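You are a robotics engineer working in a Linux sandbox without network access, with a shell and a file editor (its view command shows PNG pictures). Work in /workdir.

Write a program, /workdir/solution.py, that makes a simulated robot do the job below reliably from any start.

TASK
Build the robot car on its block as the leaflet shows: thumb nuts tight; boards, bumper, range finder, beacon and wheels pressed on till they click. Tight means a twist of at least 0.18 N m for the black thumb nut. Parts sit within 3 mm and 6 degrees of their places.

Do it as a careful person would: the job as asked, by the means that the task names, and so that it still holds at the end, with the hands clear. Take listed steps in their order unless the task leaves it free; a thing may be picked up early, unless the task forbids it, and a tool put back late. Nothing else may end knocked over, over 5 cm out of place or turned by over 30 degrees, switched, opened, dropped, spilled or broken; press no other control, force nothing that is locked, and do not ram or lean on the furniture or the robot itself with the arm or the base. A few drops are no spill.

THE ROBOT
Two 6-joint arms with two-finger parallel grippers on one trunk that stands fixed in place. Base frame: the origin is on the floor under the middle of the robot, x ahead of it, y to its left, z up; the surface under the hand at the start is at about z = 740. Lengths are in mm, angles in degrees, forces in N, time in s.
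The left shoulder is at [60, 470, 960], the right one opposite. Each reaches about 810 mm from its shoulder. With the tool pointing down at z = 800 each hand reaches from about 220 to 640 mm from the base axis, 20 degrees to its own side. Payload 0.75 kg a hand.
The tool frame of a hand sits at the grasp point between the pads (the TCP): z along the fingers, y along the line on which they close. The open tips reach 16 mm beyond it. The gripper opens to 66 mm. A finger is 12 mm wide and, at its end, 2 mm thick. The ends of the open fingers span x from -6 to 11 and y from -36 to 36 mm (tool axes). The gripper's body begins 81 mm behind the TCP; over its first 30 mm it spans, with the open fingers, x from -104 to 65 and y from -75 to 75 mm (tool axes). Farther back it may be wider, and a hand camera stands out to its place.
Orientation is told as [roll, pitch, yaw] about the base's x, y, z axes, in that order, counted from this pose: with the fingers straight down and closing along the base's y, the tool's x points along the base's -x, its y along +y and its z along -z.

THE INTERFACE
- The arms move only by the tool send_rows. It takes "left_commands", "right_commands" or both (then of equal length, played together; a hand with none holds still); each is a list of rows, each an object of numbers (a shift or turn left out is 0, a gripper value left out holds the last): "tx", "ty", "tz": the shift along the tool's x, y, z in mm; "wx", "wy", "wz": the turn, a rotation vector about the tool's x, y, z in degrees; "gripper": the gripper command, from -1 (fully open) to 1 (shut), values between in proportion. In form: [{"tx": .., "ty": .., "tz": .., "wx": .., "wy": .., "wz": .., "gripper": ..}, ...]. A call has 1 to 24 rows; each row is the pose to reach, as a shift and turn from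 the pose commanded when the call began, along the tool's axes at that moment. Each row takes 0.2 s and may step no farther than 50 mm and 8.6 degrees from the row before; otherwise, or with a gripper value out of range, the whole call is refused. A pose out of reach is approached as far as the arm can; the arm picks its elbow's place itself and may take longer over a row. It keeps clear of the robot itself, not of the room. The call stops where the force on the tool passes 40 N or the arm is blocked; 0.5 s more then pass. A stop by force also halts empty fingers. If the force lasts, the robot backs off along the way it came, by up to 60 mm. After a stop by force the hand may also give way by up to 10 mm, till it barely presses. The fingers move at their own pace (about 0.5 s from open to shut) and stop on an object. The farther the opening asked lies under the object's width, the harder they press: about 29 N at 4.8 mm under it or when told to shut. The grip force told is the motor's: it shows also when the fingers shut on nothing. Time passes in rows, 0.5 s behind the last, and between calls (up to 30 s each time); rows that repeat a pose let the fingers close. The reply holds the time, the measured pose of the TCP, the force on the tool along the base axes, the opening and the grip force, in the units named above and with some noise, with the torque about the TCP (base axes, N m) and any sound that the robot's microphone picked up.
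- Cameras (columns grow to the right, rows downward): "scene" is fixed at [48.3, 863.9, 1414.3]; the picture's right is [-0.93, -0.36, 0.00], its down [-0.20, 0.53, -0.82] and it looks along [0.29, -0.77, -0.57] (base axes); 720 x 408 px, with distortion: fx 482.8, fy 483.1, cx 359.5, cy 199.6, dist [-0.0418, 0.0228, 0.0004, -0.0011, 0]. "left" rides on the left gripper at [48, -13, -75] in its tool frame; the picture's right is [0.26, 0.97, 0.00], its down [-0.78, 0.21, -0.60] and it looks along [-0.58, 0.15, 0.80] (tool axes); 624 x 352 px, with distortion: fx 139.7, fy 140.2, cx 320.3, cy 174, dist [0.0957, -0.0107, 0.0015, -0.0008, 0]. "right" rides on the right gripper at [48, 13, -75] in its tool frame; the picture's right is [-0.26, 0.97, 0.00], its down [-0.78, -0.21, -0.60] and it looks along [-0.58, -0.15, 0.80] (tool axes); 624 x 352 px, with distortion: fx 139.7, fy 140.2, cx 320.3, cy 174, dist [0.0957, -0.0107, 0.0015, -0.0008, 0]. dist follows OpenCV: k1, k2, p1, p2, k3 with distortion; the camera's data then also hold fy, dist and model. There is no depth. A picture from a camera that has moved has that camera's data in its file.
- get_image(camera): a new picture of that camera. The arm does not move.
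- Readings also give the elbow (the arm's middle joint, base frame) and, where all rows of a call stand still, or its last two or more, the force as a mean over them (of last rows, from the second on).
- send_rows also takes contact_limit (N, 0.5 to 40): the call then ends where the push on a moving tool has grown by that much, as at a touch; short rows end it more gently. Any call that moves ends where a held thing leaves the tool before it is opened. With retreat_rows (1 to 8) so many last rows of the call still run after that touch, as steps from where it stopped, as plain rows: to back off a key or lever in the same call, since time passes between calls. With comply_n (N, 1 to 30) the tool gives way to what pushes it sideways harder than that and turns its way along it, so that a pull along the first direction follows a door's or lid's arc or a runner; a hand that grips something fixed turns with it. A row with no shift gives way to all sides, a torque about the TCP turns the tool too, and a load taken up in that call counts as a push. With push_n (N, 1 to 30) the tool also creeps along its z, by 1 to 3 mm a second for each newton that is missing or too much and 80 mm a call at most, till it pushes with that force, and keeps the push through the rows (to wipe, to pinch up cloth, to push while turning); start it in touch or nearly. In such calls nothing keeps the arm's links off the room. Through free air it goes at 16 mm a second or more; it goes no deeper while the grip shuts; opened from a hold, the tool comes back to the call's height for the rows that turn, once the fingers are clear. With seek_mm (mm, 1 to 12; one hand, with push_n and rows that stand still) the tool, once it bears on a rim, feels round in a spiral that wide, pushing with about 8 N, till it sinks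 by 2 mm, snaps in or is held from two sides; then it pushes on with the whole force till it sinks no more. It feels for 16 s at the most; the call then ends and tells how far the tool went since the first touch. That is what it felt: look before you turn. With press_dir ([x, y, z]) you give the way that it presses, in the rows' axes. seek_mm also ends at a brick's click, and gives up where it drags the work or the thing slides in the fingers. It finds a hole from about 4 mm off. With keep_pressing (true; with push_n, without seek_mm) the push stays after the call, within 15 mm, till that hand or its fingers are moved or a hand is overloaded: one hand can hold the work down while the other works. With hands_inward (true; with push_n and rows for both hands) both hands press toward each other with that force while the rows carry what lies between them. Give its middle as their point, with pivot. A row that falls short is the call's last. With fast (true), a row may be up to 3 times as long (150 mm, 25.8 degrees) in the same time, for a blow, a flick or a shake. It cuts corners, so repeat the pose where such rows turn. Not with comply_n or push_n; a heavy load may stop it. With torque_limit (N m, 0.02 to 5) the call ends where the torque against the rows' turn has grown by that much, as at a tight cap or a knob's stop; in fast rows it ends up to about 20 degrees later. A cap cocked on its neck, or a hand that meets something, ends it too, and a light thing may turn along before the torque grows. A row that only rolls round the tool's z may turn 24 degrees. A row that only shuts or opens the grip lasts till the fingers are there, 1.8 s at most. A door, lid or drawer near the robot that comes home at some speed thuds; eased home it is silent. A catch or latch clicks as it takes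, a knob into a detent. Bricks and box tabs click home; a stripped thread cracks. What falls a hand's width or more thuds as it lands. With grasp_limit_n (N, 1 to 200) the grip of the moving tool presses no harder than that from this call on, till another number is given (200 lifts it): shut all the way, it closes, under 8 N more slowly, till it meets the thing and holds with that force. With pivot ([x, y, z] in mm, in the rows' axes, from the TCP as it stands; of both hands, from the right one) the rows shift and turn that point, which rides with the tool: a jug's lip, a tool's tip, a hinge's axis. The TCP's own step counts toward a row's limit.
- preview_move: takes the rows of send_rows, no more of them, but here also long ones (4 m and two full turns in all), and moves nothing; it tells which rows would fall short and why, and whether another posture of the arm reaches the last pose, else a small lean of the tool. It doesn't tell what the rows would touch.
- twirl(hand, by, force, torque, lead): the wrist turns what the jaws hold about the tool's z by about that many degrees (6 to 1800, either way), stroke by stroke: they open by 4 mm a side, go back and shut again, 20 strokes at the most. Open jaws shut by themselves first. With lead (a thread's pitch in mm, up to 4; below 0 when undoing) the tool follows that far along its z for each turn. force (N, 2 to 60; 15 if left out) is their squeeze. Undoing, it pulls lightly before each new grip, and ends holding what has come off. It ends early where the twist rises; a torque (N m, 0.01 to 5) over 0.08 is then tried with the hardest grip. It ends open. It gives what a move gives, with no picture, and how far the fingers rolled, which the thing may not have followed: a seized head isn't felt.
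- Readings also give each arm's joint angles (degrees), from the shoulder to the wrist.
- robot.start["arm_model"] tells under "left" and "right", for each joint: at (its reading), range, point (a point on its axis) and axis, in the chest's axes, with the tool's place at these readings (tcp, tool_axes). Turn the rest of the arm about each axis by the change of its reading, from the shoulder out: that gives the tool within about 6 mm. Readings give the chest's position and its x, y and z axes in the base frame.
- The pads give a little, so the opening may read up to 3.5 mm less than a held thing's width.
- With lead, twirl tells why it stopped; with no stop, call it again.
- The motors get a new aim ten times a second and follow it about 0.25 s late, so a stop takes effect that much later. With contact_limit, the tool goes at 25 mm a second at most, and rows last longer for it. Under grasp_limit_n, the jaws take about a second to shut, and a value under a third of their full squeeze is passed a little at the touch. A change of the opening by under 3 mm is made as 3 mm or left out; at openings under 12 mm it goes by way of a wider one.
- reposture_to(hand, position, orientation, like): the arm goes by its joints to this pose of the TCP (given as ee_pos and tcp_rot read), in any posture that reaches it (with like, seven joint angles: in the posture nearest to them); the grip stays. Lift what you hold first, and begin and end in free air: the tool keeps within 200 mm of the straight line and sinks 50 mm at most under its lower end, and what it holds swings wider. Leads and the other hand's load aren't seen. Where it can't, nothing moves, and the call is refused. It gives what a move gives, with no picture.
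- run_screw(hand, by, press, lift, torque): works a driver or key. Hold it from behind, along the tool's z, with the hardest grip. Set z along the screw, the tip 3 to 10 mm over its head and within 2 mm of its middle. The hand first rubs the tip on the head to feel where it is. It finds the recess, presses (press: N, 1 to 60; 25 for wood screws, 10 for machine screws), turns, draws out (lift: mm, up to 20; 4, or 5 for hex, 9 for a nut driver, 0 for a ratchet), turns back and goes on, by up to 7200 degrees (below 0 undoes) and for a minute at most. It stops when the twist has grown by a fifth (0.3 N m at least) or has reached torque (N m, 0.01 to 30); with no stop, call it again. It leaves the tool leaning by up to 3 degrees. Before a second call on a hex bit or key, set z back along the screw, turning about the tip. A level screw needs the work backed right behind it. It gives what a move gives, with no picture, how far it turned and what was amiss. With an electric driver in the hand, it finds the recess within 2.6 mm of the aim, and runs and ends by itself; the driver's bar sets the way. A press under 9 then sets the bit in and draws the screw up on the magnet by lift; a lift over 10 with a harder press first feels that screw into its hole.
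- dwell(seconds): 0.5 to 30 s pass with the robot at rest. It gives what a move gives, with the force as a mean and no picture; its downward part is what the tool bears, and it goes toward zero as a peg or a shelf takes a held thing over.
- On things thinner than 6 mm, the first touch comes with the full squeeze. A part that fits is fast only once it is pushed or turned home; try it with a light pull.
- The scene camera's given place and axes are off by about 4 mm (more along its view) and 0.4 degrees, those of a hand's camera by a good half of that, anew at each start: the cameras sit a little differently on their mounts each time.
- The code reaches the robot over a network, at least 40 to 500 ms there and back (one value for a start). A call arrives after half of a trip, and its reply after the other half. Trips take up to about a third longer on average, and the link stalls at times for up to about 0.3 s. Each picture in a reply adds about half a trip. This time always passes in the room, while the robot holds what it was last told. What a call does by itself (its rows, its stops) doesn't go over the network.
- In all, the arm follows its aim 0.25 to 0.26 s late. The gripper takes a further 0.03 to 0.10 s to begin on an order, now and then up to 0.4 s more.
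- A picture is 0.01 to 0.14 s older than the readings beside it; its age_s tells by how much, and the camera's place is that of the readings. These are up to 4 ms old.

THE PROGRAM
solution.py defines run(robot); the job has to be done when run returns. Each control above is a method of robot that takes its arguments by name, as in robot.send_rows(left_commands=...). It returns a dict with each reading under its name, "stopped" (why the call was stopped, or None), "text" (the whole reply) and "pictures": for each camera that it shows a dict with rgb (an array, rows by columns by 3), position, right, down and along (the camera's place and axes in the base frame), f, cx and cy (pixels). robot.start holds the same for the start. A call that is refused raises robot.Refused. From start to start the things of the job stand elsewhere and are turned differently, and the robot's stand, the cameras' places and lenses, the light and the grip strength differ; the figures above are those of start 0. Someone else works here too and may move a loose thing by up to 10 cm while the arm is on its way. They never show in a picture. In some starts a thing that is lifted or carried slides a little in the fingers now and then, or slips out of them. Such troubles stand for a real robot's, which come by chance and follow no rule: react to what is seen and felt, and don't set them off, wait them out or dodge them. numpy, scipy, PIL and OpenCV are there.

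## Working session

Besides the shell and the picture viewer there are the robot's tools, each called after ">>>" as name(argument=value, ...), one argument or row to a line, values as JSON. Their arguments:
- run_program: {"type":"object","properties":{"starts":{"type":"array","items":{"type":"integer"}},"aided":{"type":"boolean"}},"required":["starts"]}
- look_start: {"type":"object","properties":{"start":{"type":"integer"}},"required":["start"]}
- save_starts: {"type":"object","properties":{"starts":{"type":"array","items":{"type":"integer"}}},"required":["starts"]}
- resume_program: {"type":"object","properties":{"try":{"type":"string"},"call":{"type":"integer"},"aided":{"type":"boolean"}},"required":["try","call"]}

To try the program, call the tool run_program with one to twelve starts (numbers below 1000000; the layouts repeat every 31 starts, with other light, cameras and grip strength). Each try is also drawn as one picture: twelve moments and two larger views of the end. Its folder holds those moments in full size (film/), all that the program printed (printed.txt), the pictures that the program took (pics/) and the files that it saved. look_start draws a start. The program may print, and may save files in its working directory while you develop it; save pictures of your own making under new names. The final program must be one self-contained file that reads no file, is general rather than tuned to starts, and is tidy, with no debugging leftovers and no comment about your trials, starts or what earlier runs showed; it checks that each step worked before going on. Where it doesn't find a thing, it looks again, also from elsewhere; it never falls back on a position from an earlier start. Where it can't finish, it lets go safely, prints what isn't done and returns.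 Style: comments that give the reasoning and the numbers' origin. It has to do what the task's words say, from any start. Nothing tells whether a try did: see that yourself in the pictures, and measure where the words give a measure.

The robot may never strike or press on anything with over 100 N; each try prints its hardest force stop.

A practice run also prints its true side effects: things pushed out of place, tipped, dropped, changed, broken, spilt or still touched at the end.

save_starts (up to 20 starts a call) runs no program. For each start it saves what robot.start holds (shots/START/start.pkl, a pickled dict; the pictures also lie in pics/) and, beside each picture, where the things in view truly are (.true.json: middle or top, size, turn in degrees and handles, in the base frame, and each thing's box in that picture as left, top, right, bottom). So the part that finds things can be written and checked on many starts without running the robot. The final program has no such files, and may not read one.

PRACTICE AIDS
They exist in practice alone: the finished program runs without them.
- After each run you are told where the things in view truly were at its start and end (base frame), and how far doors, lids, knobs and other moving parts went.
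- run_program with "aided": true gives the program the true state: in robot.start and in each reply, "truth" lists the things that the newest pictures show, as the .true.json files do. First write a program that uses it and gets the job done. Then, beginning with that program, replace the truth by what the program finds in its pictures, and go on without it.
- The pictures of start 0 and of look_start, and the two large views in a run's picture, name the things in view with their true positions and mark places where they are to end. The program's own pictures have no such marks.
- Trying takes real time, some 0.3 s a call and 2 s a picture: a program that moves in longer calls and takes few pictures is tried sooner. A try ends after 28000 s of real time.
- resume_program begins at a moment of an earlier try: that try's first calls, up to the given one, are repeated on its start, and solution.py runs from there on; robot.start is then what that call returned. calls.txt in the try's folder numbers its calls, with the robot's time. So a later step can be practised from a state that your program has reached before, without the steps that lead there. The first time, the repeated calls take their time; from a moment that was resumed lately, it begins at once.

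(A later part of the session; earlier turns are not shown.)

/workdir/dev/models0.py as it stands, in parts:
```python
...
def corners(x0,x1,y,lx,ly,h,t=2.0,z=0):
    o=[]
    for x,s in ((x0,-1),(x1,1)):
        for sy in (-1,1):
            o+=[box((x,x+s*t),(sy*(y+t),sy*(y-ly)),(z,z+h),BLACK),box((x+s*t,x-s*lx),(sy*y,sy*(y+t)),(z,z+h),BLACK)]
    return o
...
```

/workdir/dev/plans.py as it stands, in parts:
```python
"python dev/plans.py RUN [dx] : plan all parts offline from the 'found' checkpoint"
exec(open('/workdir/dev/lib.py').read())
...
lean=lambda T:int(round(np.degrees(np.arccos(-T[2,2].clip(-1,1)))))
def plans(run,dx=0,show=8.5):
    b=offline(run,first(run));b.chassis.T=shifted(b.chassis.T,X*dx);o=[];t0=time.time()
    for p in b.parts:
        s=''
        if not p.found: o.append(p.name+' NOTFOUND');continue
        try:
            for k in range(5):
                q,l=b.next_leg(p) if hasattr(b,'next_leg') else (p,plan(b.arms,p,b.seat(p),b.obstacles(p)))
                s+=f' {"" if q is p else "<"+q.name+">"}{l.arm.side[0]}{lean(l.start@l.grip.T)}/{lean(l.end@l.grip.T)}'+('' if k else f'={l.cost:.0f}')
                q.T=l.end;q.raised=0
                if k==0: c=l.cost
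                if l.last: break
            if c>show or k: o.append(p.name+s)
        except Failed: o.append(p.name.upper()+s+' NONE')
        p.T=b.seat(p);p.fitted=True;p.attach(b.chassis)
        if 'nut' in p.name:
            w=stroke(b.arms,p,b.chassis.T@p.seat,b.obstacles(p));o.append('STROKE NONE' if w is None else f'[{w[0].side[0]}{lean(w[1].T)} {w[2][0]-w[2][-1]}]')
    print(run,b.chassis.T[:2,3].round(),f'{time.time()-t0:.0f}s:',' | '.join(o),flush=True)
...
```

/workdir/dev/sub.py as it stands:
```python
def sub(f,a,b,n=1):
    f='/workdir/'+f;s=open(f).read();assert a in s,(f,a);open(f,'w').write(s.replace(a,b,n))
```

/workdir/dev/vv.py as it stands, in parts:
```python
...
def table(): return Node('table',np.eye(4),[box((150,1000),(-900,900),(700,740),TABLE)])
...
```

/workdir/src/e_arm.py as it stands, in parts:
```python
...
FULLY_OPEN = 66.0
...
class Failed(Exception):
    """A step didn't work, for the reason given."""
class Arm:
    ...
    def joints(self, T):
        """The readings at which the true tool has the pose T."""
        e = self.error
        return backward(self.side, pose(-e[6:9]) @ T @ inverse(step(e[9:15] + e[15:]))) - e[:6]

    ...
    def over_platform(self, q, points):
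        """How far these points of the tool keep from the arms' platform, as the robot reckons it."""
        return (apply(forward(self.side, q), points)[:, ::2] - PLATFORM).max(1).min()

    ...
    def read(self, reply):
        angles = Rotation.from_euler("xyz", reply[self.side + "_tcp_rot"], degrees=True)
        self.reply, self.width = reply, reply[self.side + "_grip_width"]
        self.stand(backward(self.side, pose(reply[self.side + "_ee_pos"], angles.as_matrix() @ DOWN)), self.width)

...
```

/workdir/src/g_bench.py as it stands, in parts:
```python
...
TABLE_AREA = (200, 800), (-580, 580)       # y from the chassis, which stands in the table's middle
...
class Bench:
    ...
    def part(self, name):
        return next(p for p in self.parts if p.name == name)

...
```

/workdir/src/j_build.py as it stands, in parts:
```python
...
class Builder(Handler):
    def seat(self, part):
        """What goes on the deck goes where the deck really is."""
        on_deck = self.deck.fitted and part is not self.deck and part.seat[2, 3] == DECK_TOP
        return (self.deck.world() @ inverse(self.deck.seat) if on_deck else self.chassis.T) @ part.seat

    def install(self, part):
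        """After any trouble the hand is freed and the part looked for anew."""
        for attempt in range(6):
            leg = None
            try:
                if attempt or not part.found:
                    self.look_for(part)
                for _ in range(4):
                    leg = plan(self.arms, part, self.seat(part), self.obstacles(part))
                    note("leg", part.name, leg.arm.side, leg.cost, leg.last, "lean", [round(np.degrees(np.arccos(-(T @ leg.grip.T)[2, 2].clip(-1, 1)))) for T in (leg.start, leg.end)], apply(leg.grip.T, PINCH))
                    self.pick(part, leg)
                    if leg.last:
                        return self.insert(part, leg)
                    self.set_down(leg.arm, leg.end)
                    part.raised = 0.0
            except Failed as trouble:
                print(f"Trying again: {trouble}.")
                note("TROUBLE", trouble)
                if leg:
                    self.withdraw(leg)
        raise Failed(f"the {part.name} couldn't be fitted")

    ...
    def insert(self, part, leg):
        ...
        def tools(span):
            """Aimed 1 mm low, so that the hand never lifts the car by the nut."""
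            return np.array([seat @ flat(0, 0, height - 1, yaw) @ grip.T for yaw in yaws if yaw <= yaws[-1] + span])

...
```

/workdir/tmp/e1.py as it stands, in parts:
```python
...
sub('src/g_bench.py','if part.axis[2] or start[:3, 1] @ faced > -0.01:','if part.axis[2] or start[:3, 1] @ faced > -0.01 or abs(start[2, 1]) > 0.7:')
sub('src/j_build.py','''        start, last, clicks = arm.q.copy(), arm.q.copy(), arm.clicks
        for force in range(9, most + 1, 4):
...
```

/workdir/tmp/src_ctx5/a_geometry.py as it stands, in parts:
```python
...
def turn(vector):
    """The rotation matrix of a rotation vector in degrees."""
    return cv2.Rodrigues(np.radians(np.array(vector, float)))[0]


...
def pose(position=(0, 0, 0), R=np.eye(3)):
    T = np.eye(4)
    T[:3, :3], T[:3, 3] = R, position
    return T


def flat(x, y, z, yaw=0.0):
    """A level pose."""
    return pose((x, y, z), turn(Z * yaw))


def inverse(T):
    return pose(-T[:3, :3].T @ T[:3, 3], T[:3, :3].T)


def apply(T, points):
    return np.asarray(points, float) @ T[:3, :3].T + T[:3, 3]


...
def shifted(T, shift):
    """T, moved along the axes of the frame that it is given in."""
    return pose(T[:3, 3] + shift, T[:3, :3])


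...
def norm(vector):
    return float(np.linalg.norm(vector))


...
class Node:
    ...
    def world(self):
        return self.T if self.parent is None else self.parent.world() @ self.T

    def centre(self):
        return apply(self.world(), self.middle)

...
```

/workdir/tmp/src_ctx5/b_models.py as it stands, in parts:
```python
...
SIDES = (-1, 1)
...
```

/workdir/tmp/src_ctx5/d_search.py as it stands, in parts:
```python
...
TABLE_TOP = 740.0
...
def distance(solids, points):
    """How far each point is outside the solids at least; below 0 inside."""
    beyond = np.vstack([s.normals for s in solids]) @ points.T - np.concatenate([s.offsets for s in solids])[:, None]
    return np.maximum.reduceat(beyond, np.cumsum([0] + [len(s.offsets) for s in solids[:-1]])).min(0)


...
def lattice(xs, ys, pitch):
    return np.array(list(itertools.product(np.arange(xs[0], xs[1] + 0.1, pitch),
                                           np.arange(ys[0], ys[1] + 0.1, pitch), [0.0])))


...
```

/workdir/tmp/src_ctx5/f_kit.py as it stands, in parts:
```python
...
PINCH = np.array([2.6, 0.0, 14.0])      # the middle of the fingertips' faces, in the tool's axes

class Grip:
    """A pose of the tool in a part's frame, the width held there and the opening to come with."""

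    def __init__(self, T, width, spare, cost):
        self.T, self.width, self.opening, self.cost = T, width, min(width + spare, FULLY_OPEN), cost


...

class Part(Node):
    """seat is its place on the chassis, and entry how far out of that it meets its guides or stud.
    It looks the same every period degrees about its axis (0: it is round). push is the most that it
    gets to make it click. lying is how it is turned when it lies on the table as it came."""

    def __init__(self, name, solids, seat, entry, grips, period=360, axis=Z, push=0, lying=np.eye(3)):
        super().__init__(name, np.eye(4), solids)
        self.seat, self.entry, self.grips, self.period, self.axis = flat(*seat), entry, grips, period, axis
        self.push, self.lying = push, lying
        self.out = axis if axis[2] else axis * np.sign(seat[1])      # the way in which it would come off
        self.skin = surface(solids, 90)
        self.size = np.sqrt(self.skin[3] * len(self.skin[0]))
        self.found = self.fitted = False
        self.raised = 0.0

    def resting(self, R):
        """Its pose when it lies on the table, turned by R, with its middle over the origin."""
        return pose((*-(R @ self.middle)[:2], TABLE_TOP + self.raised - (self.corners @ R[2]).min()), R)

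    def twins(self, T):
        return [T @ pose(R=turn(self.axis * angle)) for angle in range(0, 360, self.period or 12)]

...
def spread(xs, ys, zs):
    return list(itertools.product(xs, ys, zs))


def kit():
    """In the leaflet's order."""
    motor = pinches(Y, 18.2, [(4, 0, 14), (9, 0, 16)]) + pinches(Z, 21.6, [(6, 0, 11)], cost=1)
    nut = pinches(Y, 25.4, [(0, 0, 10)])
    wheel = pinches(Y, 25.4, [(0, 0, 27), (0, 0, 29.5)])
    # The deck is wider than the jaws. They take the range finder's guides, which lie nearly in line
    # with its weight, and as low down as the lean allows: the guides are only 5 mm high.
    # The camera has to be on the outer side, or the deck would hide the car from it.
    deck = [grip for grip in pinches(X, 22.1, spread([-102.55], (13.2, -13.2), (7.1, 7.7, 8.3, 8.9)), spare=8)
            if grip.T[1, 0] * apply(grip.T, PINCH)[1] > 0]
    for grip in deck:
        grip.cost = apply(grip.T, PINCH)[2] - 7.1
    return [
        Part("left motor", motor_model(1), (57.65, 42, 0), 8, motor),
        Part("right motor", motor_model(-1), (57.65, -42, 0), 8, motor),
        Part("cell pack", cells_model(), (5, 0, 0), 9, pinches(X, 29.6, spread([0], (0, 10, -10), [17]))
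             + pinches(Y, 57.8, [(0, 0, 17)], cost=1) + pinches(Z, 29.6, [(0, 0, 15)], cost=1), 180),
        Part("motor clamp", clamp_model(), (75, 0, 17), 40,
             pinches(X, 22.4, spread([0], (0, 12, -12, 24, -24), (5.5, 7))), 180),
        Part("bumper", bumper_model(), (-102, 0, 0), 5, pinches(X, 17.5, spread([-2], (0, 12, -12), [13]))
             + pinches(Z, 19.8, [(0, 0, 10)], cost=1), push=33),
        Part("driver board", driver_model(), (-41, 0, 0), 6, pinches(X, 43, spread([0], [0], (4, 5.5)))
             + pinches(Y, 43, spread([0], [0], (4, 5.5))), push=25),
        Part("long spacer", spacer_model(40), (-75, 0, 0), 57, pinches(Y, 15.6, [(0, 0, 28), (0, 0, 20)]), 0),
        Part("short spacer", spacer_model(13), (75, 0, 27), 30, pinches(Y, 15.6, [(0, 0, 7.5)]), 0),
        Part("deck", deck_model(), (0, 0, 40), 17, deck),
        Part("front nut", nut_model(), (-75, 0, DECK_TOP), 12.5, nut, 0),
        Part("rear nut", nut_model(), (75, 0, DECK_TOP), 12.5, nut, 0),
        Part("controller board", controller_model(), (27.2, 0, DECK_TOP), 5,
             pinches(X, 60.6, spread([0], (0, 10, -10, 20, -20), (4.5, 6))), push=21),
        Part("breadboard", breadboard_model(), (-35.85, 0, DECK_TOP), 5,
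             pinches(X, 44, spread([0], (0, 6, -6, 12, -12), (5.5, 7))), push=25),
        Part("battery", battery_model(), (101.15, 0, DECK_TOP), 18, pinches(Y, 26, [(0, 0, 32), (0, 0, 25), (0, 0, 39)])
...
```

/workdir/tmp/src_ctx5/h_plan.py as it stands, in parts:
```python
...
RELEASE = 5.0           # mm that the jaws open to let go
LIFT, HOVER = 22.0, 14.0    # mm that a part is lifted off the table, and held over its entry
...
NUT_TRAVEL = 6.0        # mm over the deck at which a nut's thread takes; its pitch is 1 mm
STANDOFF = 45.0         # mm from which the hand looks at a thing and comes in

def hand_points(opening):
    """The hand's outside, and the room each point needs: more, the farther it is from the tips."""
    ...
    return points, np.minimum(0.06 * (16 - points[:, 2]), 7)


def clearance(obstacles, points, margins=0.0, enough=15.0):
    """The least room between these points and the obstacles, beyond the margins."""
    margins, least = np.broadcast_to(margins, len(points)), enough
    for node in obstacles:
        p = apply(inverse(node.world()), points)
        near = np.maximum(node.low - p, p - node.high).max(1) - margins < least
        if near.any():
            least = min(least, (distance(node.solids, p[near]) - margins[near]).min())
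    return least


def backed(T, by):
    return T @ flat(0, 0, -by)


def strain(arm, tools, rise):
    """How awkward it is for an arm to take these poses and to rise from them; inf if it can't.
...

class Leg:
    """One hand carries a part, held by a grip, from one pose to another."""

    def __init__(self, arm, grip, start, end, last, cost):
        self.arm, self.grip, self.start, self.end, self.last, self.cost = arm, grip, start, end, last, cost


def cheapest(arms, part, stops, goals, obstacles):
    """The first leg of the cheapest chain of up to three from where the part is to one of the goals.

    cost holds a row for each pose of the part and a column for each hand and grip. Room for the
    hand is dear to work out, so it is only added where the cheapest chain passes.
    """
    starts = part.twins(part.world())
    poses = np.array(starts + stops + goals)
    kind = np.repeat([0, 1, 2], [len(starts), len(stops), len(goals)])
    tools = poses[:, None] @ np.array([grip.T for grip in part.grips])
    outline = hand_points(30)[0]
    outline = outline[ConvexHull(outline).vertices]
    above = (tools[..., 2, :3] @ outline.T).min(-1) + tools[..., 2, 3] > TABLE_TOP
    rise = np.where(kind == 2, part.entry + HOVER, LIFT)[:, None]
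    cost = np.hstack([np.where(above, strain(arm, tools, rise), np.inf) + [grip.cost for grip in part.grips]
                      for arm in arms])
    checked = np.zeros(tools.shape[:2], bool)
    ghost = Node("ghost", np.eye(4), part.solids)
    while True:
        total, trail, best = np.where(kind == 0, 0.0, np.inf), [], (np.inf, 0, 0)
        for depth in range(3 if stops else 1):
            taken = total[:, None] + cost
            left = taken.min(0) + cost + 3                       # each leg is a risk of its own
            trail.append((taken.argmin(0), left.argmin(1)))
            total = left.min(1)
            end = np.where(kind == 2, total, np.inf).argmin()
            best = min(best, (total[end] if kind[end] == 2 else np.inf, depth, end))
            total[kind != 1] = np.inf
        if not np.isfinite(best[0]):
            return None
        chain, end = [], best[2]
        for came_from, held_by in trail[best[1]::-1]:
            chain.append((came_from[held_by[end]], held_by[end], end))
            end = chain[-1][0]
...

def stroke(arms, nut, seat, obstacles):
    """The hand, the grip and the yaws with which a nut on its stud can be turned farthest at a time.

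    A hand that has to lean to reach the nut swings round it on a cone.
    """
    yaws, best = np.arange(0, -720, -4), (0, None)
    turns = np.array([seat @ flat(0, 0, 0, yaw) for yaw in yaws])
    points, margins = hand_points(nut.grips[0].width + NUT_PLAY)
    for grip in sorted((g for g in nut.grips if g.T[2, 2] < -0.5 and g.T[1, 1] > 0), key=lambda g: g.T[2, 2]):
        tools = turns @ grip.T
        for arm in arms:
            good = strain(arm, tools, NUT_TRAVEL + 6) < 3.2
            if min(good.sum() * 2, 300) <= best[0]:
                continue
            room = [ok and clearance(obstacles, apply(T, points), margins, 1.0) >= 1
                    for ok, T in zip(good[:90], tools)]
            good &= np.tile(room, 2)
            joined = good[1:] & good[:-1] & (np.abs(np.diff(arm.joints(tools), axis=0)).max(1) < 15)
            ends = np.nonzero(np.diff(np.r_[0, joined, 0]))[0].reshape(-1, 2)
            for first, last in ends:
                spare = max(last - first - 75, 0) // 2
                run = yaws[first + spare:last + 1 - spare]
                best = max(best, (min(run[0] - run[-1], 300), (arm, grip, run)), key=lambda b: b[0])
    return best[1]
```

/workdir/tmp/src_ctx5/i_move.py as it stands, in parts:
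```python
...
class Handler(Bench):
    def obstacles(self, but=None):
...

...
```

```bash
cd /workdir
cat > tmp/e2.py <<'E'
import sys,re;sys.path.insert(0,'dev')
from sub import sub
f='src/f_kit.py';s=open(f).read()
a=s.index('class Grip:');b=s.index('class Part(Node):')
s=s[:a]+'''# Points of a fingertip's face that are 2.5 mm or more from its end.
PAD = np.array(list(itertools.product((-1.5, 2.6, 6.8), [0], (13.5, 11, 8))))
# A part stays in the jaws as they meet it, even if that is not square to its faces. 12 degrees of slant
# along the closing line bring the wrist 45 mm nearer to the shoulder, or out of a neighbour's way.
SLANTS = (0, 6, -6, 12, -12)


class Grip:
    """A pose of the tool in a part's frame, the width held there and the opening to come with.
    In a rough grip the part may turn, so it only serves to bring the part nearer."""

    def __init__(self, T, width, spare, cost, rough=False):
        self.T, self.width, self.opening = T, width, min(width + spare, FULLY_OPEN)
        self.cost, self.rough = cost, rough


def pinches(axis, width, places, spare=14.0, cost=0.0, slants=SLANTS):
    """All grips that close along an axis on one of these places; the first place is the best."""
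    grips = []
    for y, angle, slant in itertools.product((axis, -axis), range(0, 360, 6), slants):
        z = turn(axis * angle) @ (Y if axis[2] else Z)
        R = np.c_[np.cross(y, z), y, z] @ turn(X * slant)
        grips += [Grip(pose(place - R @ PINCH, R), width / np.cos(np.radians(slant)), spare,
                       cost + 0.04 * norm(np.subtract(place, places[0])) + abs(slant) / 4) for place in places]
    return grips


'''+s[b:]
open(f,'w').write(s)
sub(f,'''        self.seat, self.entry, self.grips, self.period, self.axis = flat(*seat), entry, grips, period, axis
''','''        self.seat, self.entry, self.period, self.axis = flat(*seat), entry, period, axis
        self.grips = [grip for grip in grips if self.pinched(grip.T, grip.width)]
''')
sub(f,'''    def resting(self, R):''','''    def pinched(self, tool, width):
        """Whether both fingertips bear on it, with the tool at this pose in its frame."""
        pads = apply(tool, np.vstack([PAD + Y * s * (width / 2 - 1) for s in SIDES]))
        return distance(self.solids, pads).reshape(2, -1).min(1).max() < 0.5

    def resting(self, R):''')
sub(f,'''    motor = pinches(Y, 18.2, [(4, 0, 14), (9, 0, 16)]) + pinches(Z, 21.6, [(6, 0, 11)], cost=1)
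    nut = pinches(Y, 25.4, [(0, 0, 10)])
''','''    motor = pinches(Y, 18.2, [(4, 0, 14), (9, 0, 16), (-9, 0, 14)]) + pinches(Z, 21.6, [(6, 0, 11)], cost=1, slants=[0])
    nut = pinches(Y, 25.4, [(0, 0, 10)], slants=[0])
''')
sub(f,'''(7.1, 7.7, 8.3, 8.9)), spare=8)''','''(7.1, 7.7, 8.3, 8.9)), spare=8,
                                     slants=[0])''')
sub(f,'''        grip.cost = apply(grip.T, PINCH)[2] - 7.1
''','''        grip.cost = apply(grip.T, PINCH)[2] - 7.1 + 20 * abs(grip.T[1, 2])      # leaning, it holds badly
''')
sub(f,'''pinches(X, 22.4, spread([0], (0, 12, -12, 24, -24), (5.5, 7))), 180),''','''pinches(X, 22.4, spread([0], (0, 12, -12, 24, -24), (5.5, 7)))
             + pinches(Y, 23.8, [(0, 28, 14)], cost=2) + pinches(Y, 23.8, [(0, -28, 14)], cost=2), 180),''')
sub(f,'pinches(Y, 15.6, [(0, 0, 28), (0, 0, 20)])','pinches(Y, 15.6, [(0, 0, 28), (0, 0, 20)], slants=[0])')
sub(f,'pinches(Y, 15.6, [(0, 0, 7.5)])','pinches(Y, 15.6, [(0, 0, 7.5)], slants=[0])')

f='src/h_plan.py';s=open(f).read()
a=s.index('class Leg:');b=s.index('def stroke(')
s=s[:a]+'''class Leg:
    """One hand carries a part, held by a grip, from one pose to another; the last leg ends in its seat."""

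    def __init__(self, part, arm, grip, start, end, last, cost):
        self.part, self.arm, self.grip = part, arm, grip
        self.start, self.end, self.last, self.cost = start, end, last, cost


def efforts(arms, tools, rise):
    """The strain of these poses for one arm, then for the other; inf where the hand meets the table."""
    cost = np.full((len(arms), len(tools)), np.inf)
    possible = np.nonzero(tools[:, 2, 2] < 0)[0]
    possible = possible[(tools[possible, 2, :3] @ OUTLINE.T).min(1) + tools[possible, 2, 3] > TABLE_TOP]
    cost[:, possible] = [strain(arm, tools[possible], rise) for arm in arms]
    return cost.ravel()


def crowding(part, T, grip, seated, obstacles):
    """The cost of the hand's lack of room at a pose of the part, and on its way in or out."""
    points, margins = hand_points(min(grip.opening, grip.width + RELEASE) if seated else grip.opening)
    swept = np.vstack([apply(backed(grip.T, by), points) for by in (0, 20, STANDOFF)])
    own = clearance([part], apply(part.world(), swept), 0.0, 4.0)
    aside = part.out * (1, 1, 0) * RELEASE * seated              # a wheel clicks before it is quite home
    room = clearance(obstacles, apply(T, swept) + aside, np.tile(margins, 3), 4.0) if own > 0.3 else 0
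    return 0.25 * (4 - room) + max(1.5 - own, 0) if room > 0.3 else np.inf


def cheapest(arms, part, grips, stops, goals, obstacles):
    """The first leg of the cheapest chain of up to three from where the part is, by way of stops, to
    one of the goals; with no goals, to any stop.

    cost holds a row for each pose of the part and a column for each hand and grip. Room for the
    hand is dear to work out, so it is only added where the cheapest chain passes.
    """
    starts = part.twins(part.world())
    poses = np.array(starts + stops + goals)
    kind = np.repeat([0, 1, 2], [len(starts), len(stops), len(goals)])
    holds = np.array([grip.T for grip in grips])
    cost = np.array([efforts(arms, T @ holds, part.entry + HOVER if k == 2 else LIFT) for T, k in zip(poses, kind)])
    cost += np.tile([grip.cost for grip in grips], len(arms))
    turned_over = poses[:, 2, :3] @ poses[0, 2, :3] < 0.99
    cost[np.ix_((kind == 2) | turned_over, np.tile([grip.rough for grip in grips], len(arms)))] = np.inf
    columns = np.nonzero(np.isfinite(cost).sum(0) > 1)[0]
    cost, checked = cost[:, columns], set()
    while len(columns):
        total, trail, best = np.where(kind == 0, 0.0, np.inf), [], (np.inf, 0, 0)
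        for depth in range(3 if stops and goals else 1):
            rows = np.nonzero(total + LEG_RISK < best[0])[0]
            if not len(rows):
                break
            taken = total[rows, None] + cost[rows]
            left = taken.min(0) + cost + LEG_RISK
            trail.append((rows[taken.argmin(0)], left.argmin(1)))
            total = left.min(1)
            finished = np.where(kind == kind[-1], total, np.inf)
            best = min(best, (finished.min(), depth, finished.argmin()))
            total[kind != 1] = np.inf
        if not np.isfinite(best[0]) or kind[-1] == 0:
            break
        chain, end = [], best[2]
        for came_from, held_by in trail[best[1]::-1]:
            chain.append((came_from[held_by[end]], held_by[end], end))
            end = chain[-1][0]
        fresh = {(row, column) for a, column, b in chain for row in (a, b)} - checked
        for row, column in fresh or [chain[-1][:2]]:
            arm, grip = arms[columns[column] // len(grips)], grips[columns[column] % len(grips)]
            if not fresh:
                return Leg(part, arm, grip, poses[row], poses[chain[-1][2]], kind[chain[-1][2]] == 2, best[0])
            cost[row, column] += crowding(part, poses[row], grip, kind[row] == 2, obstacles)
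            if arm.over_platform(arm.joints(poses[row] @ grip.T), np.vstack([OUTLINE, OUTLINE - Z * STANDOFF])) < 3:
                cost[row, column] = np.inf
        checked |= fresh
    return None


def askew(part):
    """The level grips, turned about the vertical: with them the tool can lean toward a far part that
    lies across its way."""
    up, grips = part.world()[2, :3], []
    for grip, yaw in itertools.product(part.grips, (15, -15, 30, -30, 45, -45)):
        width = (grip.width + 10 * np.sin(np.radians(abs(yaw)))) / np.cos(np.radians(yaw))      # a tip is 10 wide
        if abs(grip.T[:3, 1] @ up) < 0.05 and grip.T[:3, 2] @ up < -0.4 and width < FULLY_OPEN - 3:
            pinch = pose(apply(grip.T, PINCH))
            grips.append(Grip(pinch @ pose(R=turn(up * yaw)) @ inverse(pinch) @ grip.T, width, 12,
                              grip.cost + 3 + abs(yaw) / 10, True))
    return grips


def free_poses(part, obstacles):
    """Poses on the table with room round the part and its grip near both arms: for each yaw the best
    three, as it lies now and, if it lies on its side, also standing."""
    corner, free = np.array([100, -500]), np.zeros((700, 1000), np.uint8)      # 1 mm a cell
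    free[TABLE_AREA[0][0] - corner[0]:] = 1
    for node in obstacles:
        cv2.fillConvexPoly(free, cv2.convexHull(np.int32(apply(node.world(), node.corners)[:, :2] - corner)[:, ::-1].copy()), 0)
    room = cv2.distanceTransform(free, cv2.DIST_L2, 3)
    places, poses = lattice((230, 470), (-210, 210), 10), []
    for R in [part.world()[:3, :3]] + ([np.eye(3)] if part.world()[2, 2] < 0.7 and part.axis[2] else []):
        for yaw in range(0, 360, 15):
            T = shifted(part.resting(turn(Z * yaw) @ R), -Z * part.raised)
            T = shifted(T, -apply(T @ part.grips[0].T, PINCH) * (1, 1, 0))
            cells = np.int32((places[:, None] + apply(T, np.vstack([part.skin[0], part.corners[::3]])))[..., :2] - corner)
            least = room[cells[..., 0].clip(0, 699), cells[..., 1]].min(1)
            worth = np.where(least > 8, np.minimum(least, 40) - 0.15 * np.linalg.norm(places - (310, 0, 0), axis=1), -np.inf)
            for _ in range(3):
                if np.isfinite(worth.max()):
                    poses.append(shifted(T, places[worth.argmax()]))
                    worth[np.linalg.norm(places - places[worth.argmax()], axis=1) < 50] = -np.inf
    return poses


def plan(arms, part, goals, obstacles):
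    """The next leg of a part's way to one of the goals, or None. obstacles[0] is the table."""
    leg = cheapest(arms, part, part.grips, [], goals, obstacles) if goals else None
    if leg is None or leg.cost > 3 * LEG_RISK + 0.5:             # two legs cost that much at best
        leg = cheapest(arms, part, part.grips + askew(part), free_poses(part, obstacles[1:]), goals, obstacles)
    return leg


'''+s[b:]
open(f,'w').write(s)
sub(f,'''def clearance(''','''OUTLINE = hand_points(30)[0][ConvexHull(hand_points(30)[0]).vertices]


def clearance(''')
sub(f,'''STANDOFF = 45.0 ''','''LEG_RISK = 3.0          # each grip and set-down is a risk of its own, as much as a very awkward posture
STANDOFF = 45.0 ''')
f='src/j_build.py'
sub(f,'''    def install(self, part):''','''    def next_leg(self, part):
        """If no grip has room, the nearest loose part is taken out of the way."""
        leg = plan(self.arms, part, part.twins(self.seat(part)), self.obstacles(part))
        loose = [p for p in self.parts if p.found and not p.fitted and p is not part]
        for other in sorted(loose, key=lambda p: norm(p.centre() - part.centre()))[:2]:
            leg = leg or plan(self.arms, other, [], self.obstacles(other))
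        if leg is None:
            raise Failed(f"no grip on the {part.name} has room")
        return leg

    def install(self, part):''')
f='dev/plans.py'
sub(f,"q,l=b.next_leg(p) if hasattr(b,'next_leg') else (p,plan(b.arms,p,b.seat(p),b.obstacles(p)))","l=b.next_leg(p);q=l.part")
sub(f,"""+('' if k else f'={l.cost:.0f}')""","""+('R' if l.grip.rough else '')+(f's{sl}' if (sl:=slant(l.grip)) else '')+('' if k else f'={l.cost:.0f}')""")
sub(f,"def plans(","slant=lambda g:0 if g.rough else int(round(np.degrees(np.arccos(np.abs(g.T[:3,1]).max().clip(0,1)))))\ndef plans(")
sub(f,"if c>show or k:","if c>show or k or slant(l.grip):")
E
python tmp/e2.py && time python dev/plans.py 046_start6 046_start2 046_start8 046_start7
```

```text
046_start6 [566.  47.] 25s: right motor <short spacer>r18/18=4 <controller board>r0/0 <right wheel>r42/6 <front nut>r12/12 <beacon>r6/6 | motor clamp <battery>l12/12=4 <rear nut>l6/6 <left wheel>l18/6 <long spacer>l0/0 <bumper>l30/30R | short spacer l42/42=9 | deck r24/24=28 | [l24 156] | [l48 28] | controller board l42/42=11 | breadboard l0/0=11 l24/24 | battery l49/49s12=14 | range finder r36/54=10 l12/12 | right wheel r17/49s12=13
046_start2 [512.  54.] 16s: right motor r42/42s6=12 | motor clamp l42/42=9 | deck r0/0=12 l0/0 | [l0 300] | rear nut r48/48=9 | [l42 44] | controller board r0/0=12 l24/24 | beacon r32/61s12=16 | range finder r0/0=13 r42/48 l6/6 | right wheel r31/42s6=10
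046_start8 [507.  53.] 10s: right motor r48/48s6=11 | motor clamp l48/48=10 | deck r0/0=12 l0/0 | [l0 300] | [l42 44] | controller board r0/0=11 l24/24 | beacon r12/12=9 l42/48 | range finder r0/0=13 r42/48 l6/6 | right wheel r13/36s6=9
046_start7 [509. -52.] 17s: left motor l36/36s6=13 | cell pack l12/12=9 r24/24 | motor clamp l42/42=17 r48/48 | driver board l0/0=9 r6/6 | short spacer l0/0=10 r30/30 | [r0 300] | [r42 40] | breadboard l30/30=9 | battery l0/0=10 r48/48 | range finder r8/8s6=18 l42/48 r6/6
real	1m16.344s
user	1m20.189s
sys	0m0.152s
```

```bash
cd /workdir && wc -l src/*.py dev/*.py
```

```text
   150 src/a_geometry.py
   224 src/b_models.py
   267 src/c_vision.py
   145 src/d_search.py
   281 src/e_arm.py
   136 src/f_kit.py
   222 src/g_bench.py
   209 src/h_plan.py
   192 src/i_move.py
   253 src/j_build.py
    83 dev/base.py
    37 dev/base0.py
     6 dev/build.py
   108 dev/bundle.py
   145 dev/collect6.py
    27 dev/det.py
    29 dev/dims.py
    77 dev/harness.py
    23 dev/kin0.py
    10 dev/kinerr.py
    74 dev/lib.py
    21 dev/models0.py
     3 dev/ov.py
    10 dev/params.py
    25 dev/plans.py
     2 dev/sub.py
    39 dev/view.py
    38 dev/vv.py
  2836 total
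```

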